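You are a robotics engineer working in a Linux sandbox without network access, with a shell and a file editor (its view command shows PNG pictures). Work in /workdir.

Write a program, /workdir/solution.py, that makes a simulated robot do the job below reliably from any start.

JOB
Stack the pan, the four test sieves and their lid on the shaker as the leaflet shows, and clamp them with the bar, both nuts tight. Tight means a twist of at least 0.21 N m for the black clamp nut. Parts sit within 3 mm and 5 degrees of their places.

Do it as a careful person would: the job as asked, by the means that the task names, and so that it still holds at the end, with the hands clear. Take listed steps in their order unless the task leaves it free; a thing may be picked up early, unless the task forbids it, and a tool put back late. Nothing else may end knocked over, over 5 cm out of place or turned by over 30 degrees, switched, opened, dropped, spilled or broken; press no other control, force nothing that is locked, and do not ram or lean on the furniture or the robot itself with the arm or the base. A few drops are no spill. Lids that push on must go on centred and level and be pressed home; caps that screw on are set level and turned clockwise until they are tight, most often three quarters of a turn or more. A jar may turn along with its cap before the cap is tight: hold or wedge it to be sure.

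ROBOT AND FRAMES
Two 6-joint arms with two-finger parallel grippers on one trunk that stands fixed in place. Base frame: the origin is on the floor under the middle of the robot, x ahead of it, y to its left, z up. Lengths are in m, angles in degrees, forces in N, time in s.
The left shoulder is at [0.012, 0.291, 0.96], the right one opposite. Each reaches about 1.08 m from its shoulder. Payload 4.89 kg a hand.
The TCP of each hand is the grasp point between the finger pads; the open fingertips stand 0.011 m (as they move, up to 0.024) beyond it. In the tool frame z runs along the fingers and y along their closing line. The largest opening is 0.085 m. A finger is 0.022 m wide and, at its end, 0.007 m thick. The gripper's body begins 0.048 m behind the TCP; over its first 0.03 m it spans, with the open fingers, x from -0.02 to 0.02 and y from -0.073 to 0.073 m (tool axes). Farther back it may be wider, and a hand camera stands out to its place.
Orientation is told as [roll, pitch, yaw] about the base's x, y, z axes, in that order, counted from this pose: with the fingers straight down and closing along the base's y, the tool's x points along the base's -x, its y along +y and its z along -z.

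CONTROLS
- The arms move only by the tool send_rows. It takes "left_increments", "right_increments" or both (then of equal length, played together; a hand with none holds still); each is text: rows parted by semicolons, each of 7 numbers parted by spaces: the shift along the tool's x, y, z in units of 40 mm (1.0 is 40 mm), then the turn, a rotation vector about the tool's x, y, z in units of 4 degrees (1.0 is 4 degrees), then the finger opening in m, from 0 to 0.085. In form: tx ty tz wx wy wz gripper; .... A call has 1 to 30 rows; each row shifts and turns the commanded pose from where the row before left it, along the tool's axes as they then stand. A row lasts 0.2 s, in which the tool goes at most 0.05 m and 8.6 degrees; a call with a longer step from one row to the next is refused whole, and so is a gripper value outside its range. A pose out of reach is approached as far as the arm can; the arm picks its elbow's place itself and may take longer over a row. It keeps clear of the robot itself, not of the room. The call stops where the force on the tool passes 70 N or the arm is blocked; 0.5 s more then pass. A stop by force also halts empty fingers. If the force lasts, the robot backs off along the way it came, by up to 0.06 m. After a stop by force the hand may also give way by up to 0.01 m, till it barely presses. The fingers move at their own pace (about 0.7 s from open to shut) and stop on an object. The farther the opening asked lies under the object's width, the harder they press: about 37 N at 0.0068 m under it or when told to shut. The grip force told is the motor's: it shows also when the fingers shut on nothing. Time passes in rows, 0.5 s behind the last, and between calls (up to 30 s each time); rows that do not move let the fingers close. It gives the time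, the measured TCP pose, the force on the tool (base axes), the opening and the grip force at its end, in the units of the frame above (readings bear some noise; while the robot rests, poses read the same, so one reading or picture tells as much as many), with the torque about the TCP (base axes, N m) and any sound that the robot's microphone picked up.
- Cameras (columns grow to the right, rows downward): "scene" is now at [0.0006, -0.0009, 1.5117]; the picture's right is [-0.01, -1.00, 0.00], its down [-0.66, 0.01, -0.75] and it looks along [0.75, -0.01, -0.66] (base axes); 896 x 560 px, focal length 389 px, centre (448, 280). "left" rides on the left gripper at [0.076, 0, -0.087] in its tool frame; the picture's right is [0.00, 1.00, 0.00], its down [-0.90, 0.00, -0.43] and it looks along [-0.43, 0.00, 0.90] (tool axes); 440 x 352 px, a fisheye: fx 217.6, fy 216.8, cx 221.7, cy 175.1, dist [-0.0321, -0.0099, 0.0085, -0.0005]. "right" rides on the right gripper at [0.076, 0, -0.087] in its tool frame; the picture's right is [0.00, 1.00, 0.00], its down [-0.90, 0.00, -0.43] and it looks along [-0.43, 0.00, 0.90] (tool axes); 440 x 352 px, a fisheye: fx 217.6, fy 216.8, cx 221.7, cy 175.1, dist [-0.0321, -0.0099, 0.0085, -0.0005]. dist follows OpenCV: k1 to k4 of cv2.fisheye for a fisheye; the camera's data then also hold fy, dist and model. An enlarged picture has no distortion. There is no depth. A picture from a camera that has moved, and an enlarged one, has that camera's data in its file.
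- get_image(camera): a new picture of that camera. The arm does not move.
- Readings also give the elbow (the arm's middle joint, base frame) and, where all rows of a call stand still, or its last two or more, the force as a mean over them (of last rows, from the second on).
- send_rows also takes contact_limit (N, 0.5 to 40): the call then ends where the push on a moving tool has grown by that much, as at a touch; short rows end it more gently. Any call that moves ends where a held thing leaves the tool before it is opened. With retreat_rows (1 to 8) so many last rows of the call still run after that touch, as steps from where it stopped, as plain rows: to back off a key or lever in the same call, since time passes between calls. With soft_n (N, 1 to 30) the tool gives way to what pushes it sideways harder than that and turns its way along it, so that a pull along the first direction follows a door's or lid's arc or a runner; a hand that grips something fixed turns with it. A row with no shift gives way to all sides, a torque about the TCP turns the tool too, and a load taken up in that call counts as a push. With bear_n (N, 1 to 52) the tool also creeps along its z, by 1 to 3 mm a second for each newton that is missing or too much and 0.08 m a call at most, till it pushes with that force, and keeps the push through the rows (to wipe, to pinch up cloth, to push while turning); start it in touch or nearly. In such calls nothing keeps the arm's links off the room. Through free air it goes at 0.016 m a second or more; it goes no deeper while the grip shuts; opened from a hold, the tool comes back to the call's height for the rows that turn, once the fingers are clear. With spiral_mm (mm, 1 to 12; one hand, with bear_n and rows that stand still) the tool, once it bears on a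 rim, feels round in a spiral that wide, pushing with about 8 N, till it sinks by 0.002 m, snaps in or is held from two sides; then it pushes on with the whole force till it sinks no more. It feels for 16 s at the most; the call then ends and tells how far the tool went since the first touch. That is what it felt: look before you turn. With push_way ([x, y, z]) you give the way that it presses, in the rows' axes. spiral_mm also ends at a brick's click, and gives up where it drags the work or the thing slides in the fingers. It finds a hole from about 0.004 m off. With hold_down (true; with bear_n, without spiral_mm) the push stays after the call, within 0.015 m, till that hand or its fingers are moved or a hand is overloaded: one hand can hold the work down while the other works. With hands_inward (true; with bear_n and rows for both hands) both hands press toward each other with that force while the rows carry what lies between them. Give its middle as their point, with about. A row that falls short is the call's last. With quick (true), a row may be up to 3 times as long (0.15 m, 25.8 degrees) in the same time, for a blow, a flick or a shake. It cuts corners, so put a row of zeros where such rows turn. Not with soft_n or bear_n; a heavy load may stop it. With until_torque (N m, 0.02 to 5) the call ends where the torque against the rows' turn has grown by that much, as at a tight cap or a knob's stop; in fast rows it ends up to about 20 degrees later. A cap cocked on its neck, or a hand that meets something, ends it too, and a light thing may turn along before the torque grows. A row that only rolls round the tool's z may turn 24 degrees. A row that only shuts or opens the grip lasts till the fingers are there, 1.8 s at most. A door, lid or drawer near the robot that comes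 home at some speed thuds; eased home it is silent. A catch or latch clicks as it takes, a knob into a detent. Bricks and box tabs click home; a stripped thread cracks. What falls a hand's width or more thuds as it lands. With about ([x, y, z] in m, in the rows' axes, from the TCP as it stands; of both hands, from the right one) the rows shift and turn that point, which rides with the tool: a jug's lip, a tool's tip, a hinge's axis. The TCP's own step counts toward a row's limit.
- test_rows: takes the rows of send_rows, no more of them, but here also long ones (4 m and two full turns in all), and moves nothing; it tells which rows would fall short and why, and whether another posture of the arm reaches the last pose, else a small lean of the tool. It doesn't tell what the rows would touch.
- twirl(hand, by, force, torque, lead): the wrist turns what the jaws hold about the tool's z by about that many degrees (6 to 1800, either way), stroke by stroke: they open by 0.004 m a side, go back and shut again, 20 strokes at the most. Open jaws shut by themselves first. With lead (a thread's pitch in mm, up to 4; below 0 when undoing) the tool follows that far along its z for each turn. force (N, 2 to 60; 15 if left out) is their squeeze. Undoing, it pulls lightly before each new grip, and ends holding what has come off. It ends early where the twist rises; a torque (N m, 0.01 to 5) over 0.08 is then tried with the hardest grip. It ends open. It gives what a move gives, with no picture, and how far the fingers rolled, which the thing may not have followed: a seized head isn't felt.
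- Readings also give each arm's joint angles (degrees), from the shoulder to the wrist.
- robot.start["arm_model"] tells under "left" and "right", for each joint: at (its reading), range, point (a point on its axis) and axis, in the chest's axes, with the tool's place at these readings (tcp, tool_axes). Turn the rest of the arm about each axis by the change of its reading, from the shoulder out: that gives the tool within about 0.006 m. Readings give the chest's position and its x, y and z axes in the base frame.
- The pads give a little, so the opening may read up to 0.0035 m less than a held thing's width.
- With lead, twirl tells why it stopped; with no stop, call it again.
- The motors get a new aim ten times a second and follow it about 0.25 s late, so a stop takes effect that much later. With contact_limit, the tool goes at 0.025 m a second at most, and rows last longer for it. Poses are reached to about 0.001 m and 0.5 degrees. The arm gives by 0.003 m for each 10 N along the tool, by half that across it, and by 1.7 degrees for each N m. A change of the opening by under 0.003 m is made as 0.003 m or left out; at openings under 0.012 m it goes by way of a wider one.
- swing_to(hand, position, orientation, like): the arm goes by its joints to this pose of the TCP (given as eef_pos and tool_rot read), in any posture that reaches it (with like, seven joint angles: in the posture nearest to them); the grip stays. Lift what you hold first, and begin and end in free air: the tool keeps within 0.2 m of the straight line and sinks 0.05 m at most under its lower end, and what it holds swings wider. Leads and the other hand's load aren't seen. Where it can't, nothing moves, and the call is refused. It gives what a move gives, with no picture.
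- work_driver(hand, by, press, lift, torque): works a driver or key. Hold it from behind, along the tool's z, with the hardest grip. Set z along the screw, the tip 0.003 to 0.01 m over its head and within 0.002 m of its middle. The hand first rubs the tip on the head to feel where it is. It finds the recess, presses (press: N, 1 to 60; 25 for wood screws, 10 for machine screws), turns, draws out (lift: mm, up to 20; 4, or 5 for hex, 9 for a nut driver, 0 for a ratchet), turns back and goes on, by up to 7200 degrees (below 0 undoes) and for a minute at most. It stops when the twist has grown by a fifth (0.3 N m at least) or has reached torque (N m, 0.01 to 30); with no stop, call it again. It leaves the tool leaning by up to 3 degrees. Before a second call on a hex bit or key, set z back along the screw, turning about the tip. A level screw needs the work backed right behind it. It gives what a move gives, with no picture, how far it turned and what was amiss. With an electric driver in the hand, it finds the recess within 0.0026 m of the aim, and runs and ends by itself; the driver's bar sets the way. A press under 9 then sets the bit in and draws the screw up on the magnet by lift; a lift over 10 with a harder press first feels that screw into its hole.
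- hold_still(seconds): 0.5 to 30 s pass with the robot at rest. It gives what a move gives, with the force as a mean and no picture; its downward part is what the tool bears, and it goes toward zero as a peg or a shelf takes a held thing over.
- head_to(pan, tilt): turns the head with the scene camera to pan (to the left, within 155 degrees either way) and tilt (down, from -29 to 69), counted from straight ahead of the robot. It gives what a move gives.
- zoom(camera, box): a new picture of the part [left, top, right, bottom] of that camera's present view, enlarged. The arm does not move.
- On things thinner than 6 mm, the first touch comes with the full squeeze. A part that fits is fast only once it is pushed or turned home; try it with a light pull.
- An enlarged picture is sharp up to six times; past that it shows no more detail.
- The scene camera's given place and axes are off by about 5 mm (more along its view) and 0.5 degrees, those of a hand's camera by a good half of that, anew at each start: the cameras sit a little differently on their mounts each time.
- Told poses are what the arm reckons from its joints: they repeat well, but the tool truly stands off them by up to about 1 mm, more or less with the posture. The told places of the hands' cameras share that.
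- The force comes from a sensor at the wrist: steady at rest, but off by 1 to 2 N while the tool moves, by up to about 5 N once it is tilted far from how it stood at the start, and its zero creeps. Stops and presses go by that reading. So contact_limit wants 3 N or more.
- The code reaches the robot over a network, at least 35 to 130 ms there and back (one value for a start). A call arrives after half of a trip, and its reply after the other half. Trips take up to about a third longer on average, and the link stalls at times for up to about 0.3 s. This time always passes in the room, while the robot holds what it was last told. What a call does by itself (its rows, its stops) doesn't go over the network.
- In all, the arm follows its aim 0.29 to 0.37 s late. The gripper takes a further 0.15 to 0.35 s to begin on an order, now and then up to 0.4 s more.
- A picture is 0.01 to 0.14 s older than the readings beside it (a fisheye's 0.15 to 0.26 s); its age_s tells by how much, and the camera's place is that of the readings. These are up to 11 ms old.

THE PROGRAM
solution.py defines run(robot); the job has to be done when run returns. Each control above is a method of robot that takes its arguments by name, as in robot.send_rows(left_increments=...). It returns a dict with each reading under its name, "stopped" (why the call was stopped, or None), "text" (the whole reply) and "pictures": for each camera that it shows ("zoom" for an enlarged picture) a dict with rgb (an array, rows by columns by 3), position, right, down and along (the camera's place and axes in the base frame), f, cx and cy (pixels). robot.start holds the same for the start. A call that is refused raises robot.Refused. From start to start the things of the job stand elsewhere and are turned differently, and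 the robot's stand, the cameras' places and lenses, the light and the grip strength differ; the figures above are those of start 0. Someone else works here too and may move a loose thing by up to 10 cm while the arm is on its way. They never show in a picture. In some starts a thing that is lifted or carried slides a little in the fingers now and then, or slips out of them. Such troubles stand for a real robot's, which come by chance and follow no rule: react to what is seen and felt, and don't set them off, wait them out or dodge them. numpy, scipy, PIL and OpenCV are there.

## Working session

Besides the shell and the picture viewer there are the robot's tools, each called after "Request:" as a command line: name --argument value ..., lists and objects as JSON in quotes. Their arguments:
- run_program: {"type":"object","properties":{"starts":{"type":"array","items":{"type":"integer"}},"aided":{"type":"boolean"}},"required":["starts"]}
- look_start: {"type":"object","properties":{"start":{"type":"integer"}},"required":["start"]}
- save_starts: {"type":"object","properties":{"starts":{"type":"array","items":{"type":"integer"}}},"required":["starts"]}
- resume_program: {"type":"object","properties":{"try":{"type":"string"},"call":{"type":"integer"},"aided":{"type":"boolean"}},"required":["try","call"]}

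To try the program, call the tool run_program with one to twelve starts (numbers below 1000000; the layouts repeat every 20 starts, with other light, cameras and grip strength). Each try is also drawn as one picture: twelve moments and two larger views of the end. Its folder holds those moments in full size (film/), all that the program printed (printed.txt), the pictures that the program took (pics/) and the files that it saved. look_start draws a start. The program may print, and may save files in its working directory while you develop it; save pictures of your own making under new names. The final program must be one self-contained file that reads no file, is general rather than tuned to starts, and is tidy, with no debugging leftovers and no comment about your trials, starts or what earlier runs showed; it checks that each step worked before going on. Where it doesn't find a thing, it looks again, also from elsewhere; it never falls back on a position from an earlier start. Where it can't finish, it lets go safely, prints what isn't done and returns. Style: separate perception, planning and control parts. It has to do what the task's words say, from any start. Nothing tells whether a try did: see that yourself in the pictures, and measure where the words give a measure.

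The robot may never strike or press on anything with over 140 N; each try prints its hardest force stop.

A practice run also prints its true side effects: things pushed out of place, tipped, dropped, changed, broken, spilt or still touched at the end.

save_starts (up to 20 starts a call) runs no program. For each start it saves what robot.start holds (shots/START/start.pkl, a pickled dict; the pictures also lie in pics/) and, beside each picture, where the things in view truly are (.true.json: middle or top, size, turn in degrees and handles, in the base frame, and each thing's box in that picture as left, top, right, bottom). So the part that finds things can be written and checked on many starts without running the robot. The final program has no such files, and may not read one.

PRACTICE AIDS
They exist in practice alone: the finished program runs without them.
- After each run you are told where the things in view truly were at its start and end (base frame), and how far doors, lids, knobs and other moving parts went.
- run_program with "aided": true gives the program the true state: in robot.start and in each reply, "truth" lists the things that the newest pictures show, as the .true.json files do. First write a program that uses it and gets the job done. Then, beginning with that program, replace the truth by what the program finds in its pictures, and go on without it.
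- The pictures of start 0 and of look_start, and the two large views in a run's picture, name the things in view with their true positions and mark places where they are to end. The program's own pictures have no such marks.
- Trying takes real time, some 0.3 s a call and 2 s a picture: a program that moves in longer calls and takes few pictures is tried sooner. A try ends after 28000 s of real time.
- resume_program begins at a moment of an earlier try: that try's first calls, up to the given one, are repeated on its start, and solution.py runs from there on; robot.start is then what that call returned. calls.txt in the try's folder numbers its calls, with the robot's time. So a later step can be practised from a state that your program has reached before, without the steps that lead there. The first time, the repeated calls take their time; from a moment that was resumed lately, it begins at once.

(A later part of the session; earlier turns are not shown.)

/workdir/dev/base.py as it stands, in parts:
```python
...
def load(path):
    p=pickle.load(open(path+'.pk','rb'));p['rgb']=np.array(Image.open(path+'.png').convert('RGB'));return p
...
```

```bash
cd /workdir && cat src/c_plan.py src/d_act.py
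```

```text
# ======================================================================================
# Planning
# ======================================================================================


@dataclass
class Solid:
    """An obstacle: an upright prism under pose, with a rounded rectangle for its plan."""

    pose: Pose
    half: tuple
    radius: float
    height: float
    handled: bool = False  # the fingers are meant to come close to it

    def distance(self, points):
        local = self.pose.inward(points)
        dx, dy = np.abs(local[..., 0]) - self.half[0], np.abs(local[..., 1]) - self.half[1]
        aside = np.hypot(np.maximum(dx, 0), np.maximum(dy, 0)) + np.minimum(np.maximum(dx, dy), 0) - self.radius
        above = np.abs(local[..., 2] + self.height / 2) - self.height / 2
        return np.hypot(np.maximum(aside, 0), np.maximum(above, 0)) + np.minimum(np.maximum(aside, above), 0)


def part_solids(name, pose, handled=False):
    kind = kind_of(name)
    solids = [Solid(pose, kind.half, kind.radius, kind.height, handled)]
    if kind is LID:
        solids.append(Solid(pose.shifted(KNOB_HEIGHT * Z), (0, 0), KNOB_RADIUS, KNOB_HEIGHT, handled))
    return solids


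def fixed_solids(shaker, handled=False):
    """The bench, the shaker, and the back of the bench with the leaflet and the jars."""

    def at(x, y, z):
        return shaker @ Pose(np.array([x, y, z]))

    return [
        Solid(at(0.2, 0, -PLATE_HEIGHT), (0.55, 0.9), 0, 0.1, handled),
        Solid(at(0, 0, -PLATE_THICKNESS), BODY_HALF, 0, PLATE_HEIGHT),
        Solid(at(0, 0, RING_HEIGHT), PLATE_HALF, 0, PLATE_HEIGHT, handled),
        Solid(at(0, ROD_OFFSET, ROD_LENGTH), (0, 0), ROD_RADIUS, ROD_LENGTH),
        Solid(at(0, -ROD_OFFSET, ROD_LENGTH), (0, 0), ROD_RADIUS, ROD_LENGTH),
        Solid(at(0.39, 0.31, 0.25), (0.2, 0.3), 0, 0.4),
        Solid(at(0.48, -0.3, 0.1), (0.2, 0.3), 0, 0.2),
    ]


def finger_balls(opening):
    gap, tip = opening / 2 + 0.007, fingertip(opening)
    return np.array([(x, y, tip - back, 0.008) for x in (-0.004, 0.004) for y in (-gap, gap) for back in (0.008, 0.026)])


def hand_balls(opening):
    """Balls (x, y, z, radius) in the tool frame that cover the gripper behind its fingers."""
    gap, tip = opening / 2, fingertip(opening)
    linkage = [(gap + 0.012, tip - 0.048, 0.015), (gap / 2 + 0.036, tip - 0.072, 0.016), (gap / 4 + 0.046, -0.08, 0.018)]
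    balls = [(0, side * y, z, radius) for side in (-1, 1) for y, z, radius in linkage]
    balls += [(0, 0, -0.065, 0.024), (0.08, 0, -0.097, 0.027), (0.052, 0, -0.128, 0.025), (0, 0, -WRIST_TO_TCP, 0.058)]
    return np.array(balls + [(0, 0, z, 0.044) for z in (-0.105, -0.135, -0.165, -0.195)])


def load_balls(name, hold):
    """Balls in the tool frame that cover a held part."""
    kind = kind_of(name)
    radius = min(kind.height / 2, 0.008)
    if kind is BAR:
        plan = np.array([(x, y, 0) for x in (-0.014, 0.014) for y in np.linspace(-0.087, 0.087, 15)])
    else:
        plan = np.vstack([spokes(20) * (kind.radius - radius), spokes(6) * kind.radius / 2.5])
    middles = np.vstack([plan - depth * Z for depth in {radius, kind.height - radius}])
    return np.column_stack([hold.outward(middles), np.full(len(middles), radius)])


def arm_posture(hand, positions, axes):
    """For tool poses: the span from shoulder to wrist, the last joint's angle, and points along the forearm."""
    side = SIDE[hand]
    base = ARM_BASE * [1, side, 1]
    pointing = axes[:, :, 2]
    wrist = positions - WRIST_TO_TCP * pointing - base
    bearing = np.arctan2(wrist[:, 1], wrist[:, 0])
    bearing += side * np.arcsin(np.minimum(1, WRIST_ASIDE / np.hypot(wrist[:, 0], wrist[:, 1])))
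    ahead = np.column_stack([np.cos(bearing), np.sin(bearing), np.zeros(len(bearing))])
    left = np.cross(Z, ahead)
    link = unit(np.cross(pointing, left))
    inner_wrist = wrist - WRIST_AHEAD * link
    out, up = np.sum(inner_wrist * ahead, 1), inner_wrist[:, 2]
    span = np.hypot(out, up)
    rise = np.arctan2(up, out) + np.arccos(np.clip((span**2 + UPPER_ARM**2 - FOREARM**2) / (2 * span * UPPER_ARM), -1, 1))
    elbow = UPPER_ARM * (np.cos(rise)[:, None] * ahead + np.sin(rise)[:, None] * Z)
    end = out[:, None] * ahead + up[:, None] * Z
    forearm = [inner_wrist, (inner_wrist + end) / 2] + [end + share * (elbow - end) for share in (0, 0.2, 0.4)]
    roll = np.degrees(np.arctan2(-np.sum(link * axes[:, :, 1], 1), -np.sum(link * axes[:, :, 0], 1)))
    return span, roll, np.stack(forearm, 1) + base


def strain(hand, positions, axes, solids, opening, load=None):
    """How awkward tool poses are: 0 with room to spare, infinite out of reach or in collision."""
    span, roll, forearm = arm_posture(hand, positions, axes)
    fingers = finger_balls(opening)
    balls = np.vstack([fingers, hand_balls(opening)] + ([] if load is None else [load]))
    middles = np.concatenate([positions[:, None] + np.einsum("nij,bj->nbi", axes, balls[:, :3]), forearm], 1)
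    radii = np.concatenate([balls[:, 3], np.full(forearm.shape[1], 0.058)])
    room = np.full(len(positions), np.inf)
    for solid in solids:
        first = len(fingers) if solid.handled else 0
        room = np.minimum(room, np.min(solid.distance(middles[:, first:]) - radii[first:], 1))
    cost = (np.maximum(span - 0.785, 0) / 0.015) ** 2 + (np.maximum(0.022 - room, 0) / 0.008) ** 2
    cost += (np.maximum(np.abs(roll) - 120, 0) / 50) ** 2
    return np.where((span < 0.8155) & (span > 0.25) & (np.abs(roll) < 169) & (room > 0.002), cost, np.inf)


def strain_of(hand, poses, solids, opening, load=None):
    return strain(hand, np.array([p.position for p in poses]), np.array([p.axes for p in poses]), solids, opening, load)


def grasp_in_part(kind, point, tilt):
    """The tool's pose in a part's frame when it holds the part at point."""
    axes = tilted_tool(kind.grip_yaw, tilt)
    slant = np.radians(abs(tilt))
    inset = (kind.grip_depth - (FINGER_HALF_WIDTH - 0.001) * np.sin(slant)) / np.cos(slant)
    return Pose(np.array(point) - axes[:, 2] * (fingertip(kind.width) - inset), axes)


def spun(pose, yaw):
    """A level pose at the same place, with this yaw."""
    return Pose(pose.position, turned(yaw * Z))


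def turn_strains(hand, kind, pose, yaws, grasp, rise, solids):
    """The strain of holding a part at pose and rise over it, for each yaw of the part."""
    turns = turned(np.outer(yaws, Z))
    positions, axes = pose.position + turns @ grasp.position, turns @ grasp.axes
    return np.maximum(*(strain(hand, positions + up * Z, axes, solids, kind.opening) for up in (0, rise)))


@dataclass
class Grip:
    """A way to take a part to its seat: the hand, its pose in the part's frame, and the part's yaw at both ends."""

    hand: str
    grasp: Pose
    pick_yaw: float
    seat_yaw: float
    cost: float


APPROACH = 0.045
YAW_STEP = 7.5
ALL_ROUND = np.arange(-180, 180, YAW_STEP)


def plan_grip(name, pose, seat, pick_solids, seat_solids, hands=tuple(SIDE)):
    """The easiest grip that serves both at the part's place and at its seat."""
    kind = kind_of(name)
    pick_yaws, seat_yaws = (wrapped(p.yaw + np.array([0, 180])) if kind is BAR else ALL_ROUND for p in (pose, seat))
    best = Grip("", pose, 0, 0, np.inf)
    tilts = sorted(range(-kind.most_tilt, kind.most_tilt + 1, 5), key=abs)
    for tilt, hand, point in itertools.product(tilts, hands, kind.grip_points):
        cost = (tilt / 15) ** 2
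        if cost >= best.cost:
            break
        grasp = grasp_in_part(kind, point, tilt)
        picks = turn_strains(hand, kind, pose, pick_yaws, grasp, APPROACH, pick_solids)
        if cost + picks.min() >= best.cost:
            continue
        seats = turn_strains(hand, kind, seat, seat_yaws, grasp, kind.hover, seat_solids)
        costs = cost + picks[:, None] + seats + (wrapped(pick_yaws[:, None] - seat_yaws) / 120) ** 2
        pick, place = np.unravel_index(costs.argmin(), costs.shape)
        if costs[pick, place] < best.cost:
            best = Grip(hand, grasp, pick_yaws[pick], seat_yaws[place], costs[pick, place])
    if not np.isfinite(best.cost):
        raise Trouble(f"no hand can take the {name} to its place")
    return best


def plan_strokes(hand, nut, solids):
    """How a hand can turn a nut in long strokes: its pose in the nut's frame, the middle yaw and half the stroke."""
    options = []
    for tilt in range(-NUT.most_tilt, NUT.most_tilt + 1, 5):
        grasp = grasp_in_part(NUT, NUT.grip_points[0], tilt)
        strains = turn_strains(hand, NUT, nut, ALL_ROUND, grasp, 0.012, solids)
        for steps in range(3, 12):
            worst = ndimage.maximum_filter1d(strains, 2 * steps + 1, mode="wrap")
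            options.append((worst.min() + (tilt / 15) ** 2 + 30 / steps, grasp, ALL_ROUND[worst.argmin()], steps * YAW_STEP))
    cost, *plan = min(options, key=lambda option: option[0])
    if not np.isfinite(cost):
        raise Trouble(f"the {hand} hand cannot turn its nut")
    return plan


def unwound_angles(hand, pose):
    """A tool pose's [roll, pitch, yaw], with the yaw counted as the last joint winds."""
    angles = tool_angles(pose.axes)
    offset = pose.position - ARM_BASE * [1, SIDE[hand], 1]
    expected = np.degrees(np.arctan2(offset[1], offset[0])) + arm_posture(hand, pose.position[None], pose.axes[None])[1][0]
    angles[2] = expected + wrapped(angles[2] - expected)
    return angles


def sampled(corners, step, turn):
    """Points (x, y, z, roll, pitch, yaw) along straight legs through corners, without the first corner."""
    legs = []
    for start, end in zip(corners, corners[1:]):
        count = max(np.linalg.norm(end[:3] - start[:3]) / step, np.abs(end[3:] - start[3:]).sum() / turn, 1)
        legs.append(np.linspace(start, end, int(np.ceil(count)) + 1)[1:])
    return np.vstack(legs)


def plan_route(hand, start, goal, solids, opening, load=None):
    """Corners of a short, clear way between two tool poses; it rises or draws back near its ends as needed."""
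    first, last = (np.concatenate([p.position, unwound_angles(hand, p)]) for p in (start, goal))
    detours = [np.array([-back, 0, up, 0, 0, 0]) for back in (0, 0.06, 0.13, 0.22) for up in (0, 0.03, 0.07, 0.13, 0.22)]
    routes = [np.array([first, first + a, last + b, last]) for a in detours for b in detours]
    lengths = [np.linalg.norm(np.diff(route[:, :3], axis=0), axis=1).sum() for route in routes]
    ends = strain_of(hand, [start, goal], solids, opening, load)
    allowed = np.max(ends[np.isfinite(ends)], initial=0)
    best, best_cost = None, np.inf
    for index in np.argsort(lengths):
        if lengths[index] >= best_cost:
            break
        points = sampled(routes[index], 0.01, 6)
        points = points[np.linalg.norm(points[:, :3] - first[:3], axis=1) > (0 if np.isfinite(ends[0]) else 0.025)]
        costs = strain(hand, points[:, :3], tool_axes(points[:, 3:]), solids, opening, load) if len(points) else np.zeros(1)
        cost = lengths[index] + 0.002 * costs.sum() + 0.1 * max(costs.max() - allowed, 0)
        if cost < best_cost:
            best, best_cost = routes[index], cost
    if best is None:
        raise Trouble(f"no clear way for the {hand} hand")
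    return best


def viewpoint(hand, target, yaw, tilt, distance, solids):
    """A tool pose from which the camera looks at target, drawn toward the shoulder as far as the reach needs."""
    axes = tilted_tool(yaw, tilt)
    ideal = Pose(target - axes @ (CAMERA_PLACE + distance * CAMERA_AXIS), axes)
    inward = unit((ARM_BASE * [1, SIDE[hand], 1] - ideal.position) * [1, 1, 0])
    shifts = [back * inward + up * Z for back in np.arange(0, 0.16, 0.015) for up in (0, 0.03, 0.06)]
    costs = strain_of(hand, [ideal.shifted(shift) for shift in shifts], solids, FULLY_OPEN)
    costs += np.linalg.norm(shifts, axis=1) / 0.03
    if not np.isfinite(costs.min()):
        raise Trouble(f"the {hand} hand cannot get a view")
    return ideal.shifted(shifts[costs.argmin()])


# ======================================================================================
# Control
# ======================================================================================


class Camera:
    """A camera, with the corrections that calibration has found for it."""

    def __init__(self, robot, name):
        self.robot, self.name = robot, name
        self.mount, self.bias = Pose(np.zeros(3)), np.zeros(3)
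        self.last_whole = robot.start["pictures"][name]

    def view_of(self, picture):
        return View(picture, self.mount, self.bias)

    def wide(self):
        self.last_whole = self.robot.get_image(camera=self.name)["pictures"][self.name]
        return self.view_of(self.last_whole)

    def expected(self):
        """The whole view as the camera stands now, without a new picture."""
        return self.view_of(self.last_whole)

    def enlarged(self, points):
        """A close view that holds these points."""
        whole = self.expected()
        size = np.array(whole.rgb.shape[1::-1])
        pixels = whole.project(points)
        low, high = np.clip(pixels.min(0), 0, size - 24), np.clip(pixels.max(0), 0, size)
        box = [int(v) for v in (*low, *np.maximum(high + 1, low + 24).clip(0, size))]
        return self.view_of(self.robot.zoom(camera=self.name, box=box)["pictures"]["zoom"])


class Arm(Camera):
    """One arm with its gripper and its camera."""

    def __init__(self, robot, name):
        super().__init__(robot, name)
        self.reply, self.opening = robot.start, FULLY_OPEN
        self.aim = self.pose
        self.camera_in_tool = self.pose.inverse() @ super().view_of(self.last_whole).told

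    def reading(self, what):
        return np.array(self.reply[f"{self.name}_{what}"], float)

    @property
    def pose(self):
        return Pose(self.reading("eef_pos") + self.bias, tool_axes(self.reading("tool_rot")))

    @property
    def width(self):
        return float(self.reading("width"))

    def view_of(self, picture):
        return View(picture, self.mount, self.bias, self.pose, self.width)

    def expected(self):
        view = super().expected()
        view.camera = self.pose @ self.camera_in_tool @ self.mount
        return view

    def rebase(self, shift):
        """Count this arm's readings from a frame that is shifted by so much."""
        self.bias, self.aim = self.bias + shift, self.aim.shifted(shift)

    def follow(self, poses, **options):
        """Send the tool through poses, a row each; tell why it was stopped, if it was."""
        for first in range(0, len(poses), 30):
            rows = []
            for pose in poses[first : first + 30]:
                step, self.aim = self.aim.inverse() @ pose, pose
                rows.append(" ".join(f"{v:.5f}" for v in (*step.position / 0.04, *turn_of(step.axes) / 4, self.opening)))
            self.reply = self.robot.send_rows(**{f"{self.name}_increments": ";".join(rows)}, **options)
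            if self.reply["stopped"]:
                self.aim = self.pose
                return self.reply["stopped"]
        return None

    def straight(self, goal, step=0.02, turn=4.0, rest=1, **options):
        """Go to goal in a straight line, and stand there for rest rows."""
        start = self.aim
        shift, twist = goal.position - start.position, turn_of(goal.axes @ start.axes.T)

        def on_line(share):
            return Pose(start.position + share * shift, turned(share * twist) @ start.axes)

        count = int(np.ceil(max(np.linalg.norm(shift) / step, np.linalg.norm(twist) / turn, 1)))
        stopped = self.follow([on_line(k / count) for k in range(1, count + 1)] + [goal] * rest, **options)
        if stopped and "on the row's line" in self.reply["text"]:
            self.aim = on_line(np.clip((self.pose.position - start.position) @ shift / max(shift @ shift, 1e-9), 0, 1))
        return stopped

    def travel(self, goal, solids, load=None):
        """Go to goal round the obstacles."""
        corners = plan_route(self.name, self.aim, goal, solids, max(self.opening, self.width), load)
        points = sampled(corners, *((0.035, 8) if load is None else (0.025, 6)))
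        stopped = self.follow([Pose(point[:3], tool_axes(point[3:])) for point in points] + [goal] * 2)
        self.trim_aim()
        if stopped:
            raise Trouble(f"the {self.name} arm was {stopped}")

    def trim_aim(self):
        """In free air the tool stands within its resolution of the commanded pose."""
        pose = self.pose
        shift = np.clip(self.aim.position - pose.position, -0.0007, 0.0007)
        twist = np.clip(turn_of(self.aim.axes @ pose.axes.T), -0.35, 0.35)
        self.aim = Pose(pose.position + shift, turned(twist) @ pose.axes)

    def set_opening(self, opening):
        wider, self.opening = opening > self.opening, opening
        self.follow([self.aim])
        if wider:
            self.trim_aim()

    def felt(self, seconds=0.5):
        """The mean force on the resting tool."""
        self.reply = self.robot.hold_still(seconds=seconds)
        return self.reading("force")

    def close_view(self, name, pose):
        """An enlarged view of a part."""
        kind = kind_of(name)
        edge = spokes(16) * (kind.radius + 0.012) + np.sign(spokes(16).round(6)) * (*kind.half, 0)
        return self.enlarged(pose.outward(np.vstack([edge, edge - kind.height * Z])))


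class Spanner:
    """A hand that turns a nut on its rod, stroke by stroke. Angles count clockwise."""

    OPEN, LIGHT_GRIP = 0.042, 0.028

    def __init__(self, arm, nut, solids):
        self.arm, self.centre = arm, nut.position.copy()
        self.grasp, self.middle, self.half = plan_strokes(arm.name, nut, solids)
        self.angle = 0.0

    def pose_at(self, angle):
        return Pose(self.centre, turned((self.middle - angle) * Z)) @ self.grasp

    def swing(self, angle, speed=8.0, **options):
        """Move the hand round the rod to angle, by speed degrees a row."""
        angles = np.linspace(self.angle, angle, int(np.ceil(abs(angle - self.angle) / speed)) + 1)
        stopped = self.arm.follow([self.pose_at(a) for a in (*angles[1:], angle)], **options)
        self.angle = wrapped(self.middle - (self.arm.pose @ self.grasp.inverse()).yaw) if stopped else angle
        return stopped

    def take(self, angle, opening):
        """Shut the fingers on the nut at angle."""
        self.swing(angle)
        self.arm.trim_aim()
        self.arm.set_opening(opening)
        self.recentre()

    def recentre(self):
        """The nut draws the hand along the closing line, and so tells where its axis lies."""
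        across = unit(self.arm.pose.axes[:, 1] * [1, 1, 0])
        self.centre += across * (across @ (self.arm.pose.position - self.centre))

    def let_go(self):
        self.arm.set_opening(self.OPEN)

    def turn(self, degrees, torque):
        """Turn the nut by degrees or till the twist has grown by torque; tell how far it went."""
        done = 0.0
        while abs(degrees - done) > 1:
            stroke = np.clip(degrees - done, -2 * self.half, 2 * self.half)
            self.take(-stroke / 2, self.LIGHT_GRIP)
            stopped = self.swing(stroke / 2, until_torque=torque)
            self.recentre()
            self.let_go()
            done += self.angle + stroke / 2
            self.centre[2] -= THREAD_PITCH * (self.angle + stroke / 2) / 360
            if stopped:
                break
        return done
```

```bash
cd /workdir && cat src/e_job.py dev/dbg.py dev/build.sh dev/lib.py dev/show.py dev/mont.py
```

```text
# ======================================================================================
# The job
# ======================================================================================

BENCH_MIDDLE, BENCH_HALF = (0.85, 0.03), (0.33, 0.62)
LIKELY, WELL_SUPPORTED = 0.55, 0.4


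class Job:
    """What is known of the bench, and the steps of the work."""

    def __init__(self, robot):
        self.robot = robot
        self.arms = {hand: Arm(robot, hand) for hand in SIDE}
        self.scene = Camera(robot, "scene")
        self.shaker = None
        self.loose, self.placed = {}, {}

    # ---- the room as known ----

    def solids(self, handling=None):
        """All obstacles; while a part is handled, the fingers may come close to it and to what bears it."""
        if self.shaker is None:
            return []
        solids = fixed_solids(self.shaker, handling is not None)
        for name, pose in {**self.loose, **self.placed}.items():
            solids += part_solids(name, pose, name == handling or (handling is not None and name in self.placed))
        return solids

    def taken(self, but):
        """Where a loose part can't be."""
        others = [part_solids(name, pose)[0] for name, pose in self.loose.items() if name != but]
        return fixed_solids(self.shaker)[1:] + others

    def resting_height(self, name):
        kind = kind_of(name)
        return self.shaker.position[2] - PLATE_HEIGHT + kind.height + REST_HEIGHT * (kind is BAR)

    def seat_of(self, name):
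        seat = self.shaker @ Pose(SEATS[name])
        if name in STACK[1:]:
            below = self.placed[STACK[STACK.index(name) - 1]]
            offset = (below.position - seat.position) * [1, 1, 0]
            seat = seat.shifted(offset - np.clip(offset, -0.0003, 0.0003))
        return seat

    # ---- looking ----

    def park(self, arm):
        goal = Pose(np.array([0.5, 0.58 * SIDE[arm.name], 1.12]), FINGERS_DOWN)
        if np.linalg.norm(arm.aim.position - goal.position) > 0.02:
            arm.travel(goal, self.solids())

    def bench_from_head(self):
        for arm in self.arms.values():
            self.park(arm)
        self.scene.wide()
        corners = np.array([(x, y, 0) for x in (-0.9, 0.9) for y in (-0.05, 0.9)])
        middle = np.array([*BENCH_MIDDLE, BENCH_HEIGHT])
        views = [self.scene.enlarged(middle + corners * (*BENCH_HALF, 0) * (1, side, 1)) for side in (1, -1)]
        return Overhead(views, BENCH_MIDDLE, BENCH_HALF)

    def find_shaker(self):
        for pan, tilt in ((0, 42), (12, 48), (-12, 36)):
            self.robot.head_to(pan=pan, tilt=tilt)
            pose, likeness = self.bench_from_head().find("shaker", BENCH_HEIGHT + PLATE_HEIGHT)
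            if likeness > 0.75:
                self.shaker = pose
                return
        raise Trouble("the shaker is not to be seen")

    def survey(self):
        """Find from the head what is still to be placed."""
        overhead, known = self.bench_from_head(), self.loose
        self.loose = {}
        for name in SEARCH_ORDER:
            if name not in self.placed:
                pose, likeness = overhead.find(name, self.resting_height(name), self.taken(name))
                if likeness > 0.75:
                    self.loose[name] = pose
        self.loose = {**known, **self.loose}
        nuts = [name for name in self.loose if kind_of(name) is NUT]
        self.loose.update(zip(sorted(nuts), sorted((self.loose[name] for name in nuts), key=lambda pose: -pose.position[1])))

    def calibrate(self):
        """Look at the empty shaker from all round, to find it and how each hand's camera sits on its mount."""
        box = [(x, y, 0) for x in (-0.08, 0.08) for y in (-0.11, 0.11)] + [(0, y, ROD_LENGTH) for y in (-0.09, 0.09)]
        from_head = self.shaker
        for hand, arm in self.arms.items():
            views = []
            for yaw, tilt in ((80, -15), (20, 25), (-30, 10), (-90, 18)):
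                target = self.shaker.position + 0.03 * Z
                arm.travel(viewpoint(hand, target, yaw * SIDE[hand], tilt, 0.33, self.solids()), self.solids())
                if self.shaker is from_head:
                    self.shaker = Overhead([arm.wide()], target[:2], (0.16, 0.19)).find("shaker", from_head.position[2])[0]
                views.append(arm.enlarged(self.shaker.outward(box)))
            freedom = [0.003, 0.003, 0.0003, 0, 0, 1]
            fit = fit_outline(views, shaker_outline, self.shaker, freedom, [0.003] * 3 + [0.3] * 3)
            if fit.support < WELL_SUPPORTED:
                raise Trouble(f"the {hand} camera does not make out the shaker")
            arm.mount = fit.mount
            if hand == "left":
                self.shaker = fit.pose
            else:
                arm.rebase(self.shaker.position - fit.pose.position)
            self.park(arm)
        self.scene.bias = self.scene.bias + (self.shaker.position - from_head.position) * [1, 1, 0]

    def measure(self, arm, name, pose, freedom):
        """The pose of a part near pose, from a close look."""
        kind = kind_of(name)
        fit = fit_outline([arm.close_view(name, pose)], OUTLINES[kind], pose, [*freedom, 2 * (kind is BAR)])
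        if fit.support < WELL_SUPPORTED:
            raise Trouble(f"the {name} is not where it was expected")
        return fit.pose

    def sight(self, arm, name):
        """Look for a loose part round its last known place."""
        pose = self.loose[name]
        overhead = Overhead([arm.wide()], pose.position[:2], (0.2, 0.2))
        found, likeness = overhead.find(name, self.resting_height(name), self.taken(name))
        if likeness < LIKELY:
            raise Trouble(f"the {name} is not where it was")
        self.loose[name] = found
        self.loose[name] = self.measure(arm, name, found, [0.002, 0.002, 0.001, 0, 0])
        return np.linalg.norm(self.loose[name].position - pose.position)

    # ---- moving parts ----

    def plan(self, name):
        solids = self.solids(name)
        seat = self.seat_of(name)
        return plan_grip(name, self.loose[name], seat, solids, solids)

    def pick(self, name):
        """Take a loose part; give the arm, the grip, and the part's pose in the tool frame."""
        kind = kind_of(name)
        for _ in range(4):
            grip = self.plan(name)
            arm = self.arms[grip.hand]
            for other in self.arms.values():
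                if other is not arm:
                    self.park(other)
            arm.opening = kind.opening
            arm.travel((spun(self.loose[name], grip.pick_yaw) @ grip.grasp).shifted(APPROACH * Z), self.solids())
            if self.sight(arm, name) < 0.008:
                break
        else:
            raise Trouble(f"the {name} does not stay put")
        part = self.loose[name]
        part = spun(part, grip.pick_yaw + (wrapped(part.yaw - grip.pick_yaw, 180) if kind is BAR else 0))
        goal = part @ grip.grasp
        arm.straight(goal.shifted(0.03 * Z), step=0.008, rest=0, contact_limit=5)
        if arm.straight(goal, step=0.005, contact_limit=5):
            raise Trouble(f"the fingers met something on their way to the {name}")
        arm.set_opening(0)
        if abs(arm.width - kind.width) > 0.002:
            raise Trouble(f"the fingers missed the {name}")
        hold = arm.pose.inverse() @ part
        del self.loose[name]
        arm.straight(goal.shifted(APPROACH * Z), step=0.012, rest=0)
        return arm, grip, hold

    def held(self, arm, name, hold):
        """Measure anew how a part sits in the fingers."""
        return arm.pose.inverse() @ self.measure(arm, name, arm.pose @ hold, [0.002, 0.002, 0.002, 2, 2])

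    def install(self, name):
        kind = kind_of(name)
        arm, grip, hold = self.pick(name)
        seat = spun(self.seat_of(name), grip.seat_yaw)
        arm.travel((seat @ hold.inverse()).shifted(kind.hover * Z), self.solids(), load_balls(name, hold))
        hold = self.held(arm, name, hold)
        goal = seat @ hold.inverse()
        arm.straight(goal.shifted((kind.hover - 0.004) * Z), step=0.002, turn=1)
        arm.straight(goal.shifted(-0.003 * Z), step=0.002, contact_limit=8)
        hold = self.held(arm, name, hold)
        pose = arm.pose @ hold
        say("lowered", name, seat.inward(pose.position) * 1000, "lean %.1f" % pose.lean)
        if kind is NUT:
            return self.tighten(arm, name, hold)
        arm.set_opening(kind.opening)
        arm.straight(arm.aim.shifted(APPROACH * Z), step=0.012, rest=2)
        self.placed[name] = pose = self.measure(arm, name, pose, [0.001, 0.001, 0.002, 2, 2])
        say("released", name, self.shaker.inward(pose.position) * 1000, "lean %.1f" % pose.lean)

    def tighten(self, arm, name, hold):
        _pk.dump((self.state(), name, arm.name, flat(hold)), open("state.pk", "wb"))
        raise Trouble('stop')


def run(robot):
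    job = Job(robot)
    job.find_shaker()
    job.calibrate()
    job.survey()
    for name in SEATS:
        job.install(name)


import pickle as _pk, time as _time, traceback as _tb
from PIL import Image as _Im
np.set_printoptions(precision=4,suppress=True,linewidth=200)
_log=open('log.txt','w');_N=[0];SAVE=True
def say(*a): print(*[np.round(x,2) if isinstance(x,np.ndarray) and np.abs(x).max()>2 else x for x in a],file=_log,flush=True)
class Spy:
    def __init__(s,r): s.r=r;s.start=r.start;s.Refused=r.Refused;s.truth=r.start.get('truth');s.last=None
    def __getattr__(s,name):
        def call(**kw):
            t=getattr(s.r,name)(**kw);_N[0]+=1
            if t.get('truth') is not None: s.truth=t['truth']
            if name in('send_rows','hold_still','twirl'):
                h='left' if 'left_increments' in kw else 'right' if 'right_increments' in kw else kw.get('hand',s.last or 'left');s.last=h
                rows=kw.get(h+'_increments','');o={k:v for k,v in kw.items() if 'increments' not in k}
                say(' #%d %.1f %s %s n%d'%(_N[0],t['clock'],name[:4],h[0],len(rows.split(';'))),o or '',t[h+'_eef_pos'],t[h+'_tool_rot'],'F',t[h+'_force'],'T',t[h+'_torque'],'w',t[h+'_width'],t[h+'_grip_force'],
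                    ' | '.join(l[:300] for l in t['text'].split('\n') if not l.startswith(('left','right','chest','head','clock'))))
            return t
        return call
def flat(p): return p and (p.position,p.axes)
def keep(view,name,**extra):
    _Im.fromarray(view.picture['rgb']).save(name+'.png')
    _pk.dump(dict(picture={k:v for k,v in view.picture.items() if k!='rgb'},camera=flat(view.camera),hand=flat(view.hand),opening=view.opening,**extra),open(name+'.pk','wb'))
_fit=fit_outline
def fit_outline(views,outline_from,pose,freedom,*a):
    r=_fit(views,outline_from,pose,freedom,*a);nm=getattr(outline_from,'__name__','x')[:3]
    say('  fit',_N[0],nm,'at',r.pose.position,'d',np.round((r.pose.position-pose.position)*1000,1),np.round(turn_of(r.pose.axes@pose.axes.T),1),'sup %.2f'%r.support,*((r.mount.position*1000,turn_of(r.mount.axes)) if a else ()))
    if SAVE:
        for i,v in enumerate(views): keep(v,'v%03d_%s%d'%(_N[0],nm,i),start=flat(pose),fit=flat(r.pose),freedom=freedom)
    return r
_find=Overhead.find
def _f(s,name,height,*a):
    r=_find(s,name,height,*a);say('  find',_N[0],name,r[0].position,'%.0f'%r[0].yaw,'like %.2f'%r[1])
    if SAVE:
        for i,v in enumerate(s.views): keep(v,'v%03d_find%d'%(_N[0],i))
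    return r
Overhead.find=_f
_pg=plan_grip
def plan_grip(name,*a,**k):
    g=_pg(name,*a,**k);say('PLAN',name,g.hand,'cost %.2f'%g.cost,'tool',np.round(tool_angles((spun(g.grasp,g.pick_yaw).axes@g.grasp.axes))),np.round(tool_angles((spun(g.grasp,g.seat_yaw).axes@g.grasp.axes))));return g
def _state(s): return dict(shaker=flat(s.shaker),loose={k:flat(v) for k,v in s.loose.items()},placed={k:flat(v) for k,v in s.placed.items()},cams={c.name:(flat(c.mount),c.bias) for c in (*s.arms.values(),s.scene)},opening={h:a.opening for h,a in s.arms.items()},call=_N[0])
Job.state=_state
def restored(robot,st):
    pics={}
    for c in('left','right','scene'): pics.update(robot.get_image(camera=c)['pictures'])
    robot.start['pictures']=pics
    j=Job(Spy(robot));j.shaker=Pose(*st['shaker']);j.loose={k:Pose(*v) for k,v in st['loose'].items()};j.placed={k:Pose(*v) for k,v in st['placed'].items()}
    for h,a in j.arms.items(): a.mount=Pose(*st['cams'][h][0]);a.rebase(st['cams'][h][1]);a.opening=st['opening'][h]
    j.scene.bias=st['cams']['scene'][1];return j
_install=Job.install
def _inst(s,name,*a):
    say('== install',name,'from call',_N[0]);_pk.dump(s.state(),open('state_%03d.pk'%_N[0],'wb'));return _install(s,name,*a)
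Job.install=_inst
_run=run
def run(robot):
    try: _run(Spy(robot))
    except Exception: say(_tb.format_exc());print(_tb.format_exc()[-300:])
#!/bin/bash
cd /workdir
if [ -z "$1" ]; then cat src/*.py > solution.py; else cat src/*.py dev/dbg.py "$@" > solution.py; fi
python3 -c "compile(open('solution.py').read(),'solution.py','exec')"
import glob,pickle,json,sys,os,time
from PIL import Image
exec(''.join(open(f).read() for f in sorted(glob.glob('/workdir/src/*.py'))))
np.set_printoptions(precision=4,suppress=True,linewidth=200)
def loadview(path):
    d=pickle.load(open(path+'.pk','rb'));p=dict(d['picture'],rgb=np.array(Image.open(path+'.png').convert('RGB')))
    v=View(p,Pose(np.zeros(3)),np.zeros(3),d['hand'] and Pose(*d['hand']),d['opening']);v.camera=v.told=Pose(*d['camera']);v.d=d;return v
exec(open('/workdir/dev/lib.py').read())
# show.py RUN COLS W v012 v013 ...  -> tmp/a.png with the fitted outline
O=dict(rin=ring_outline,lid=lid_outline,bar=bar_outline,nut=nut_outline,sha=shaker_outline)
run=glob.glob('/workdir/runs/'+sys.argv[1]+'*')[0];out=[]
for pat in sys.argv[4:]:
  for f in sorted(glob.glob(f'{run}/{pat}*.png')):
    v=loadview(f[:-4]);im=cv2.resize(np.uint8(255*(v.picture['rgb']/255.)**.7),None,fx=2,fy=2,interpolation=cv2.INTER_CUBIC);k=f.split('_')[-1][:3]
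    if k in O and 'fit' in v.d:
        p=Pose(*v.d['fit']);px=O[k](p.inward(v.camera.position)).seen_in(v,p)[1]
        for q in px: cv2.circle(im,tuple(int(c) for c in np.rint((q+.5)*32-8)),22,(255,0,255),-1,cv2.LINE_AA,4)
    cv2.putText(im,os.path.basename(f)[:-4],(5,30),0,1,(255,0,0),2);out.append(f'/workdir/tmp/s{len(out)}.png');Image.fromarray(im).save(out[-1])
os.system(f'python3 /workdir/dev/mont.py {sys.argv[2]} {sys.argv[3]} '+' '.join(out))
import sys
from PIL import Image
cols=int(sys.argv[1]);w=int(sys.argv[2]);fs=sys.argv[3:]
ims=[Image.open(f).convert('RGB') for f in fs]
ims=[i.resize((w,int(i.height*w/i.width)),Image.LANCZOS) for i in ims]
rows=[ims[i:i+cols] for i in range(0,len(ims),cols)]
W=Image.new('RGB',(cols*w,sum(max(i.height for i in r) for r in rows)));y=0
for r in rows:
    for k,i in enumerate(r): W.paste(i,(k*w,y))
    y+=max(i.height for i in r)
W.save('/workdir/tmp/a.png')
```

```bash
cd /workdir && grep -E "^  at|^==|^\[" runs/015_start0/log.txt | cut -c1-140 | sed 's/(-90.0, \[0.929, 0.939\]), //; s/, \[0.939, 0.956\]//g' | tail -n +33; cat runs/015_start0/printed.txt | tail -5
```

```text
  at 240.0 Tz 0.035 F [ 1.1  0.  -0.4] [(47.0), (-20.0)]
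  at 247.5 Tz -0.064 F [ 0.4  1.2 -0.2] 
  at 255.0 Tz -0.022 F [-1.6  1.5  0.1] 
  at 262.5 Tz 0.177 F [-0.5  0.3 -0.2] [(47.0), (-21.0)]
  at 270.0 Tz 0.278 F [0.4 2.2 0.1] [(47.0), (-21.0)]
  at 277.5 Tz -0.026 F [-0.3  2.8 -0.1] 
  at 285.0 Tz -0.113 F [-1.5  3.9 -0.2] 
  at 292.5 Tz 0.155 F [-0.5  5.7 -0.2] [(47.0), (-22.0)]
  at 300.0 Tz 0.169 F [-2.7  2.8  0.2] [(47.0), (-23.0)]
  at 307.5 Tz 0.090 F [1.7 5.5 0.3] 
  at 315.0 Tz -0.050 F [0.2 4.4 0.6] 
  at 322.5 Tz 0.145 F [-0.9  0.3  0.2] 
  at 330.0 Tz 0.120 F [-2.6 -0.3  1. ] [(47.0), (-24.0)]
  at 337.5 Tz 0.119 F [-2.3  1.   1.1] 
  at 345.0 Tz 0.215 F [-1.2  0.1  0. ] [(47.0), (-24.0)]
  at 352.5 Tz 0.140 F [-1.6  1.  -0.3] 
  at 360.0 Tz -0.046 F [-0.5  1.   0. ] [(47.0), (-25.0)]
  at 367.5 Tz -0.020 F [-1.5  1.3  0.2] 
  at 375.0 Tz 0.205 F [ 0.1  4.7 -0.3] [(47.0), (-26.0)]
  at 382.5 Tz 0.080 F [-1.   3.6  1.2] 
  at 390.0 Tz -0.116 F [-0.8  4.9  0.1] [(47.0), (-26.0)]
  at 397.5 Tz -0.019 F [-0.6  5.6  0. ] 
  at 405.0 Tz 0.184 F [0.1 5.  0.5] [(47.0), (-27.0)]
== left
  at 7.5 Tz 0.053 F [ 2.8 -1.7  0. ] 
  at 15.0 Tz 0.200 F [-0.6 -0.5  0.6] [(33.0), (-27.0)]
  at 22.5 Tz 0.169 F [-1.4  0.   0.9] [(25.0), (-27.0)]
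  at 30.0 Tz 0.100 F [-0.4 -0.5 -0.1] [(18.0), (-27.0)]
  at 37.5 Tz 0.174 F [ 1.6 -4.9 -0.3] [(11.0), (-27.0)]
  at 45.0 Tz 0.243 F [ 2.5 -3.2  0.5] [(11.0), (-27.0)]
  at 52.5 Tz 0.064 F [ 1.7 -3.7  0.1] 
  at 60.0 Tz 0.262 F [-0.7 -3.1  0. ] [(8.0), (-27.0)]
  at 67.5 Tz 0.125 F [-1.3 -6.4  0. ] 
  at 75.0 Tz 0.272 F [ 1.3 -5.   0. ] [(-5.0), (-27.0)]
  at 82.5 Tz 0.225 F [-1.5 -6.2 -0.3] [(-12.0), (-27.0)]
  at 90.0 Tz 0.274 F [-0.1 -5.9 -0.1] [(-17.0), (-27.0)]
  at 97.5 Tz 0.310 F [-3.1 -5.2 -0.2] [(-18.0), (-27.0)]
[(-18.0), (-27.0)]
== right
  at 7.5 Tz 0.145 F [ 5.4  0.  -0.1] 
  at 15.0 Tz 0.175 F [ 3.  -0.9  1.1] [(-18.0), (-27.0)]
  at 22.5 Tz -0.169 F [ 0.3 -0.1 -0.3] 
  at 30.0 Tz 0.083 F [1.5 0.7 0.1] [(-18.0), (-27.0)]
  at 37.5 Tz 0.078 F [0.2 0.6 0.1] 
  at 45.0 Tz -0.050 F [0.7 0.3 0.1] 
  at 52.5 Tz -0.040 F [-1.3  1.8  0.2] 
  at 60.0 Tz 0.064 F [-0.6  3.4  0.2] [(-18.0), (-28.0)]
  at 67.5 Tz 0.170 F [-0.9  0.   0.5] [(-18.0), (-28.0)]
  at 75.0 Tz 0.133 F [-1.6  3.2  0.4] 
  at 82.5 Tz -0.017 F [-1.4  3.4  0.2] 
  at 90.0 Tz 0.252 F [1.6 5.  0.4] [(-18.0), (-29.0)]
  at 97.5 Tz 0.194 F [0.9 4.8 0.4] [(-18.0), (-29.0)]
  at 105.0 Tz 0.186 F [3.  6.2 0.8] [(-18.0), (-29.0)]
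  at 112.5 Tz 0.284 F [3.  0.  0.2] [(-18.0), (-30.0)]
  at 120.0 Tz 0.119 F [3.  1.4 0.9] [(-18.0), (-30.0)]
  at 127.5 Tz -0.039 F [ 5.  -0.4 -0.1] 
  at 135.0 Tz -0.004 F [ 2.8  1.2 -0.2] 
  at 142.5 Tz 0.314 F [-0.6  1.1  0. ] [(-18.0), (-30.0)]
[(-18.0), (-30.0)]
```

```bash
cd /workdir && grep -iE "crack|sound|click|thud" runs/015_start0/log.txt | head -3; python3 - <<'E'
import re
cur=[]
for l in open('runs/015_start0/log.txt'):
    if l.startswith('=='): print(' '.join(cur));cur=[l.strip()]
    m=re.search(r'send (.) n(\d+) .*T \[([^\]]*)\] w ([\d.]+) ([\d.]+)',l)
    if m:
        if m.group(2)=='4': cur.append(m.group(3).split(',')[2].strip())
        elif m.group(2)=='1': cur.append('|%s|'%m.group(3).split(',')[2].strip())
print(' '.join(cur))
E
ls shots | head -30; python3 - <<'E'
import pickle
d=pickle.load(open('/workdir/shots/3/start.pkl','rb'));print(d.keys());print(d['text'][:1500])
E
grep -h "w 0.00" runs/0*/log.txt | awk '{print $NF}' | sort | uniq -c | sort -k1nr | head
```

```text
|-0.05| |-0.04| |-0.05| |-0.02| |-0.06| |-0.04| |-0.08| -0.04 -0.04 -0.02 -0.05 -0.01 0.04 0.09 0.1 0.08 0.26 0.23 0.36 0.41 0.55 |-0.05| |-0.22| -0.03 0.47 0.43 0.34 0.16 0.28 0.48 0.29 0.2 0.2 0.49 0.39 0.29 0.11 |-0.06| |0.03| 0.13 -0.02 0.28 0.4 0.23 0.12 0.48 0.46 0.01 0.2 0.36 0.49 0.29 0.23 |-0.05| |-0.14| 0.37 0.18 0.15 0.5 0.25 0.19 0.12 0.58 0.41 0.25 0.03 0.34 |-0.06|
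== left |0.06| 0.18 0.2 0.27 0.41 0.47 0.34 0.17 0.41 0.43 0.44 0.7 0.58 0.46 |0.03| 0.01
== right |0.07| 0.33 0.17 -0.04 0.36 0.36 0.23 0.02 0.35 0.35 0.29 0.2 0.44 0.47 0.29 |-0.03| |-0.11| 0.39 0.28 0.14 0.33 0.4 |-0.08|
0
1
10
11
12
13
14
15
16
17
18
19
2
3
4
5
6
7
8
9
dict_keys(['stopped', 'text', 'clock', 'left_eef_pos', 'left_tool_rot', 'left_force', 'left_torque', 'left_width', 'left_grip_force', 'left_joint angles', 'left_elbow', 'right_eef_pos', 'right_tool_rot', 'right_force', 'right_torque', 'right_width', 'right_grip_force', 'right_joint angles', 'right_elbow', 'chest position', 'chest axes', 'head pan, tilt', 'pictures', 'arm_model'])
clock: 0.0
left_eef_pos: [0.5867, 0.2497, 1.1586]
left_tool_rot: [0.0, 0.0, 0.0]
left_force: [0.0, 0.0, 0.0]
left_torque: [0.0, 0.0, 0.0]
left_width: 0.0851
left_grip_force: 0.0
left_joint angles: [3.9, 6.1, 0.0, 81.3, 87.4, 90.0, 3.9]
left_elbow: [0.1049, 0.41, 1.3831]
right_eef_pos: [0.5254, -0.1964, 1.1014]
right_tool_rot: [0.1, -0.1, 0.0]
right_force: [0.0, 0.0, 0.0]
right_torque: [0.0, 0.0, 0.0]
right_width: 0.0851
right_grip_force: 0.1
right_joint angles: [10.6, 1.1, 0.0, 95.0, 96.2, 90.0, 10.6]
right_elbow: [0.067, -0.412, 1.385]
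chest position: [0.0001, 0.0001, 0.9602]
chest axes: [[1.0, 0.0, 0.0], [0.0, 1.0, 0.0], [0.0, 0.0, 1.0]]
head pan, tilt: [3.5, 41.6]
     12 []
     10 got
      6 33.9
      5 33.2
      5 33.6
      4 33.5
      3 32.6
      3 33.1
      3 33.7
      3 34.0
```

View /workdir/runs/015_start0/film.png

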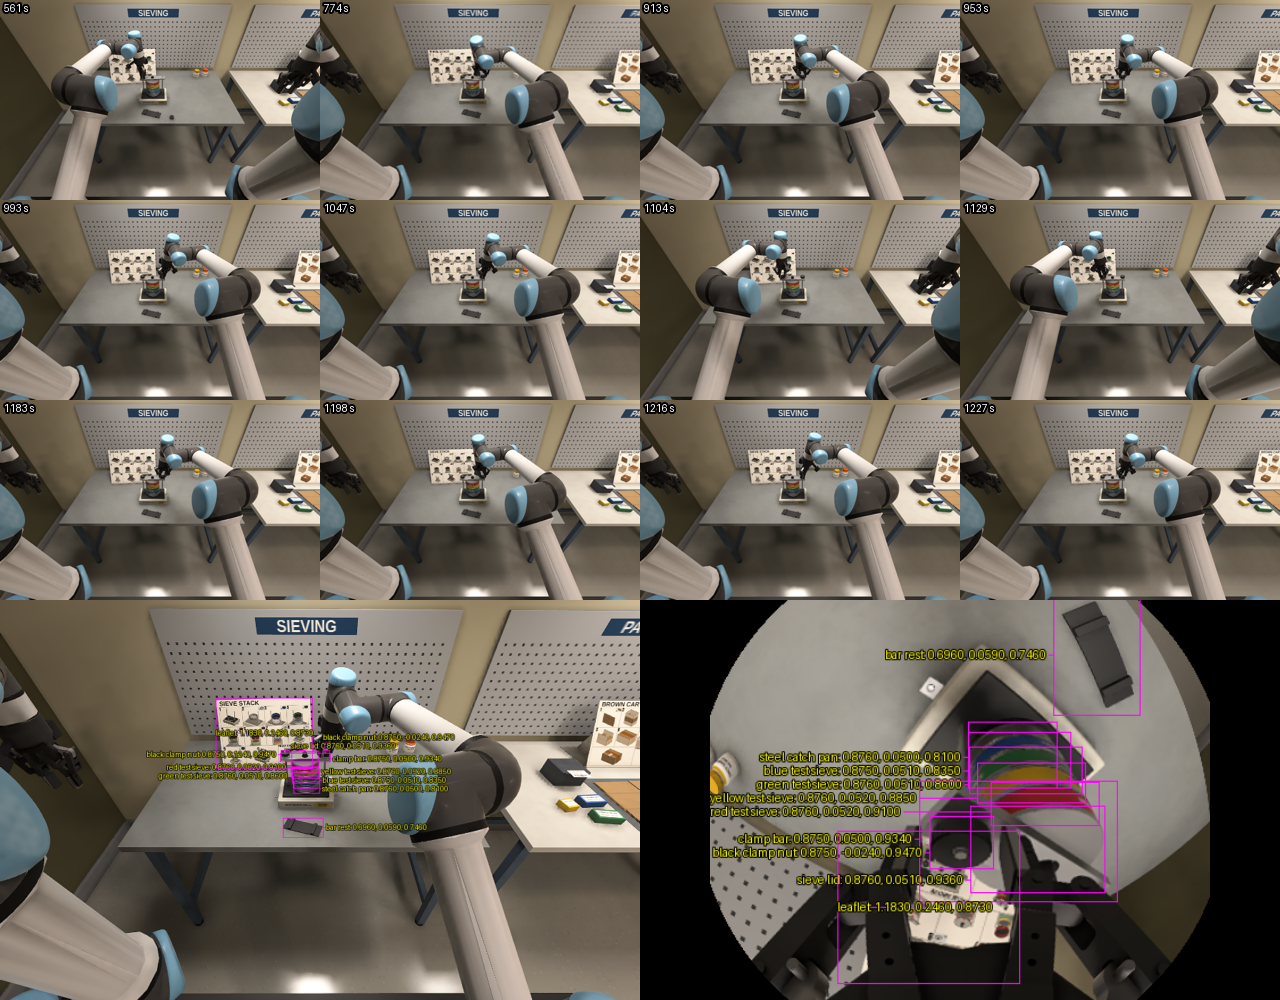

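```bash
cd /workdir
ls runs/009_start0 | grep png | tr '\n' ' '; python3 dev/mont.py 3 520 $(ls runs/009_start0/v1[2-5]*_{lid,bar,nut}0.png 2>/dev/null | tail -9)
```

```text
film.png v006_find0.png v006_find1.png v008_find0.png v015_sha0.png v015_sha1.png v015_sha2.png v015_sha3.png v024_sha0.png v024_sha1.png v024_sha2.png v024_sha3.png v028_find0.png v028_find1.png v030_find0.png v031_rin0.png v037_rin0.png v040_rin0.png v043_rin0.png v046_find0.png v047_rin0.png v049_find0.png v050_rin0.png v056_rin0.png v059_rin0.png v062_rin0.png v065_find0.png v066_rin0.png v072_rin0.png v075_rin0.png v078_rin0.png v081_find0.png v082_rin0.png v088_rin0.png v091_rin0.png v094_rin0.png v096_find0.png v097_rin0.png v103_rin0.png v106_rin0.png v109_rin0.png v112_find0.png v113_lid0.png v119_lid0.png v122_lid0.png v125_lid0.png v128_find0.png v129_bar0.png v135_bar0.png v138_bar0.png v141_bar0.png 
```

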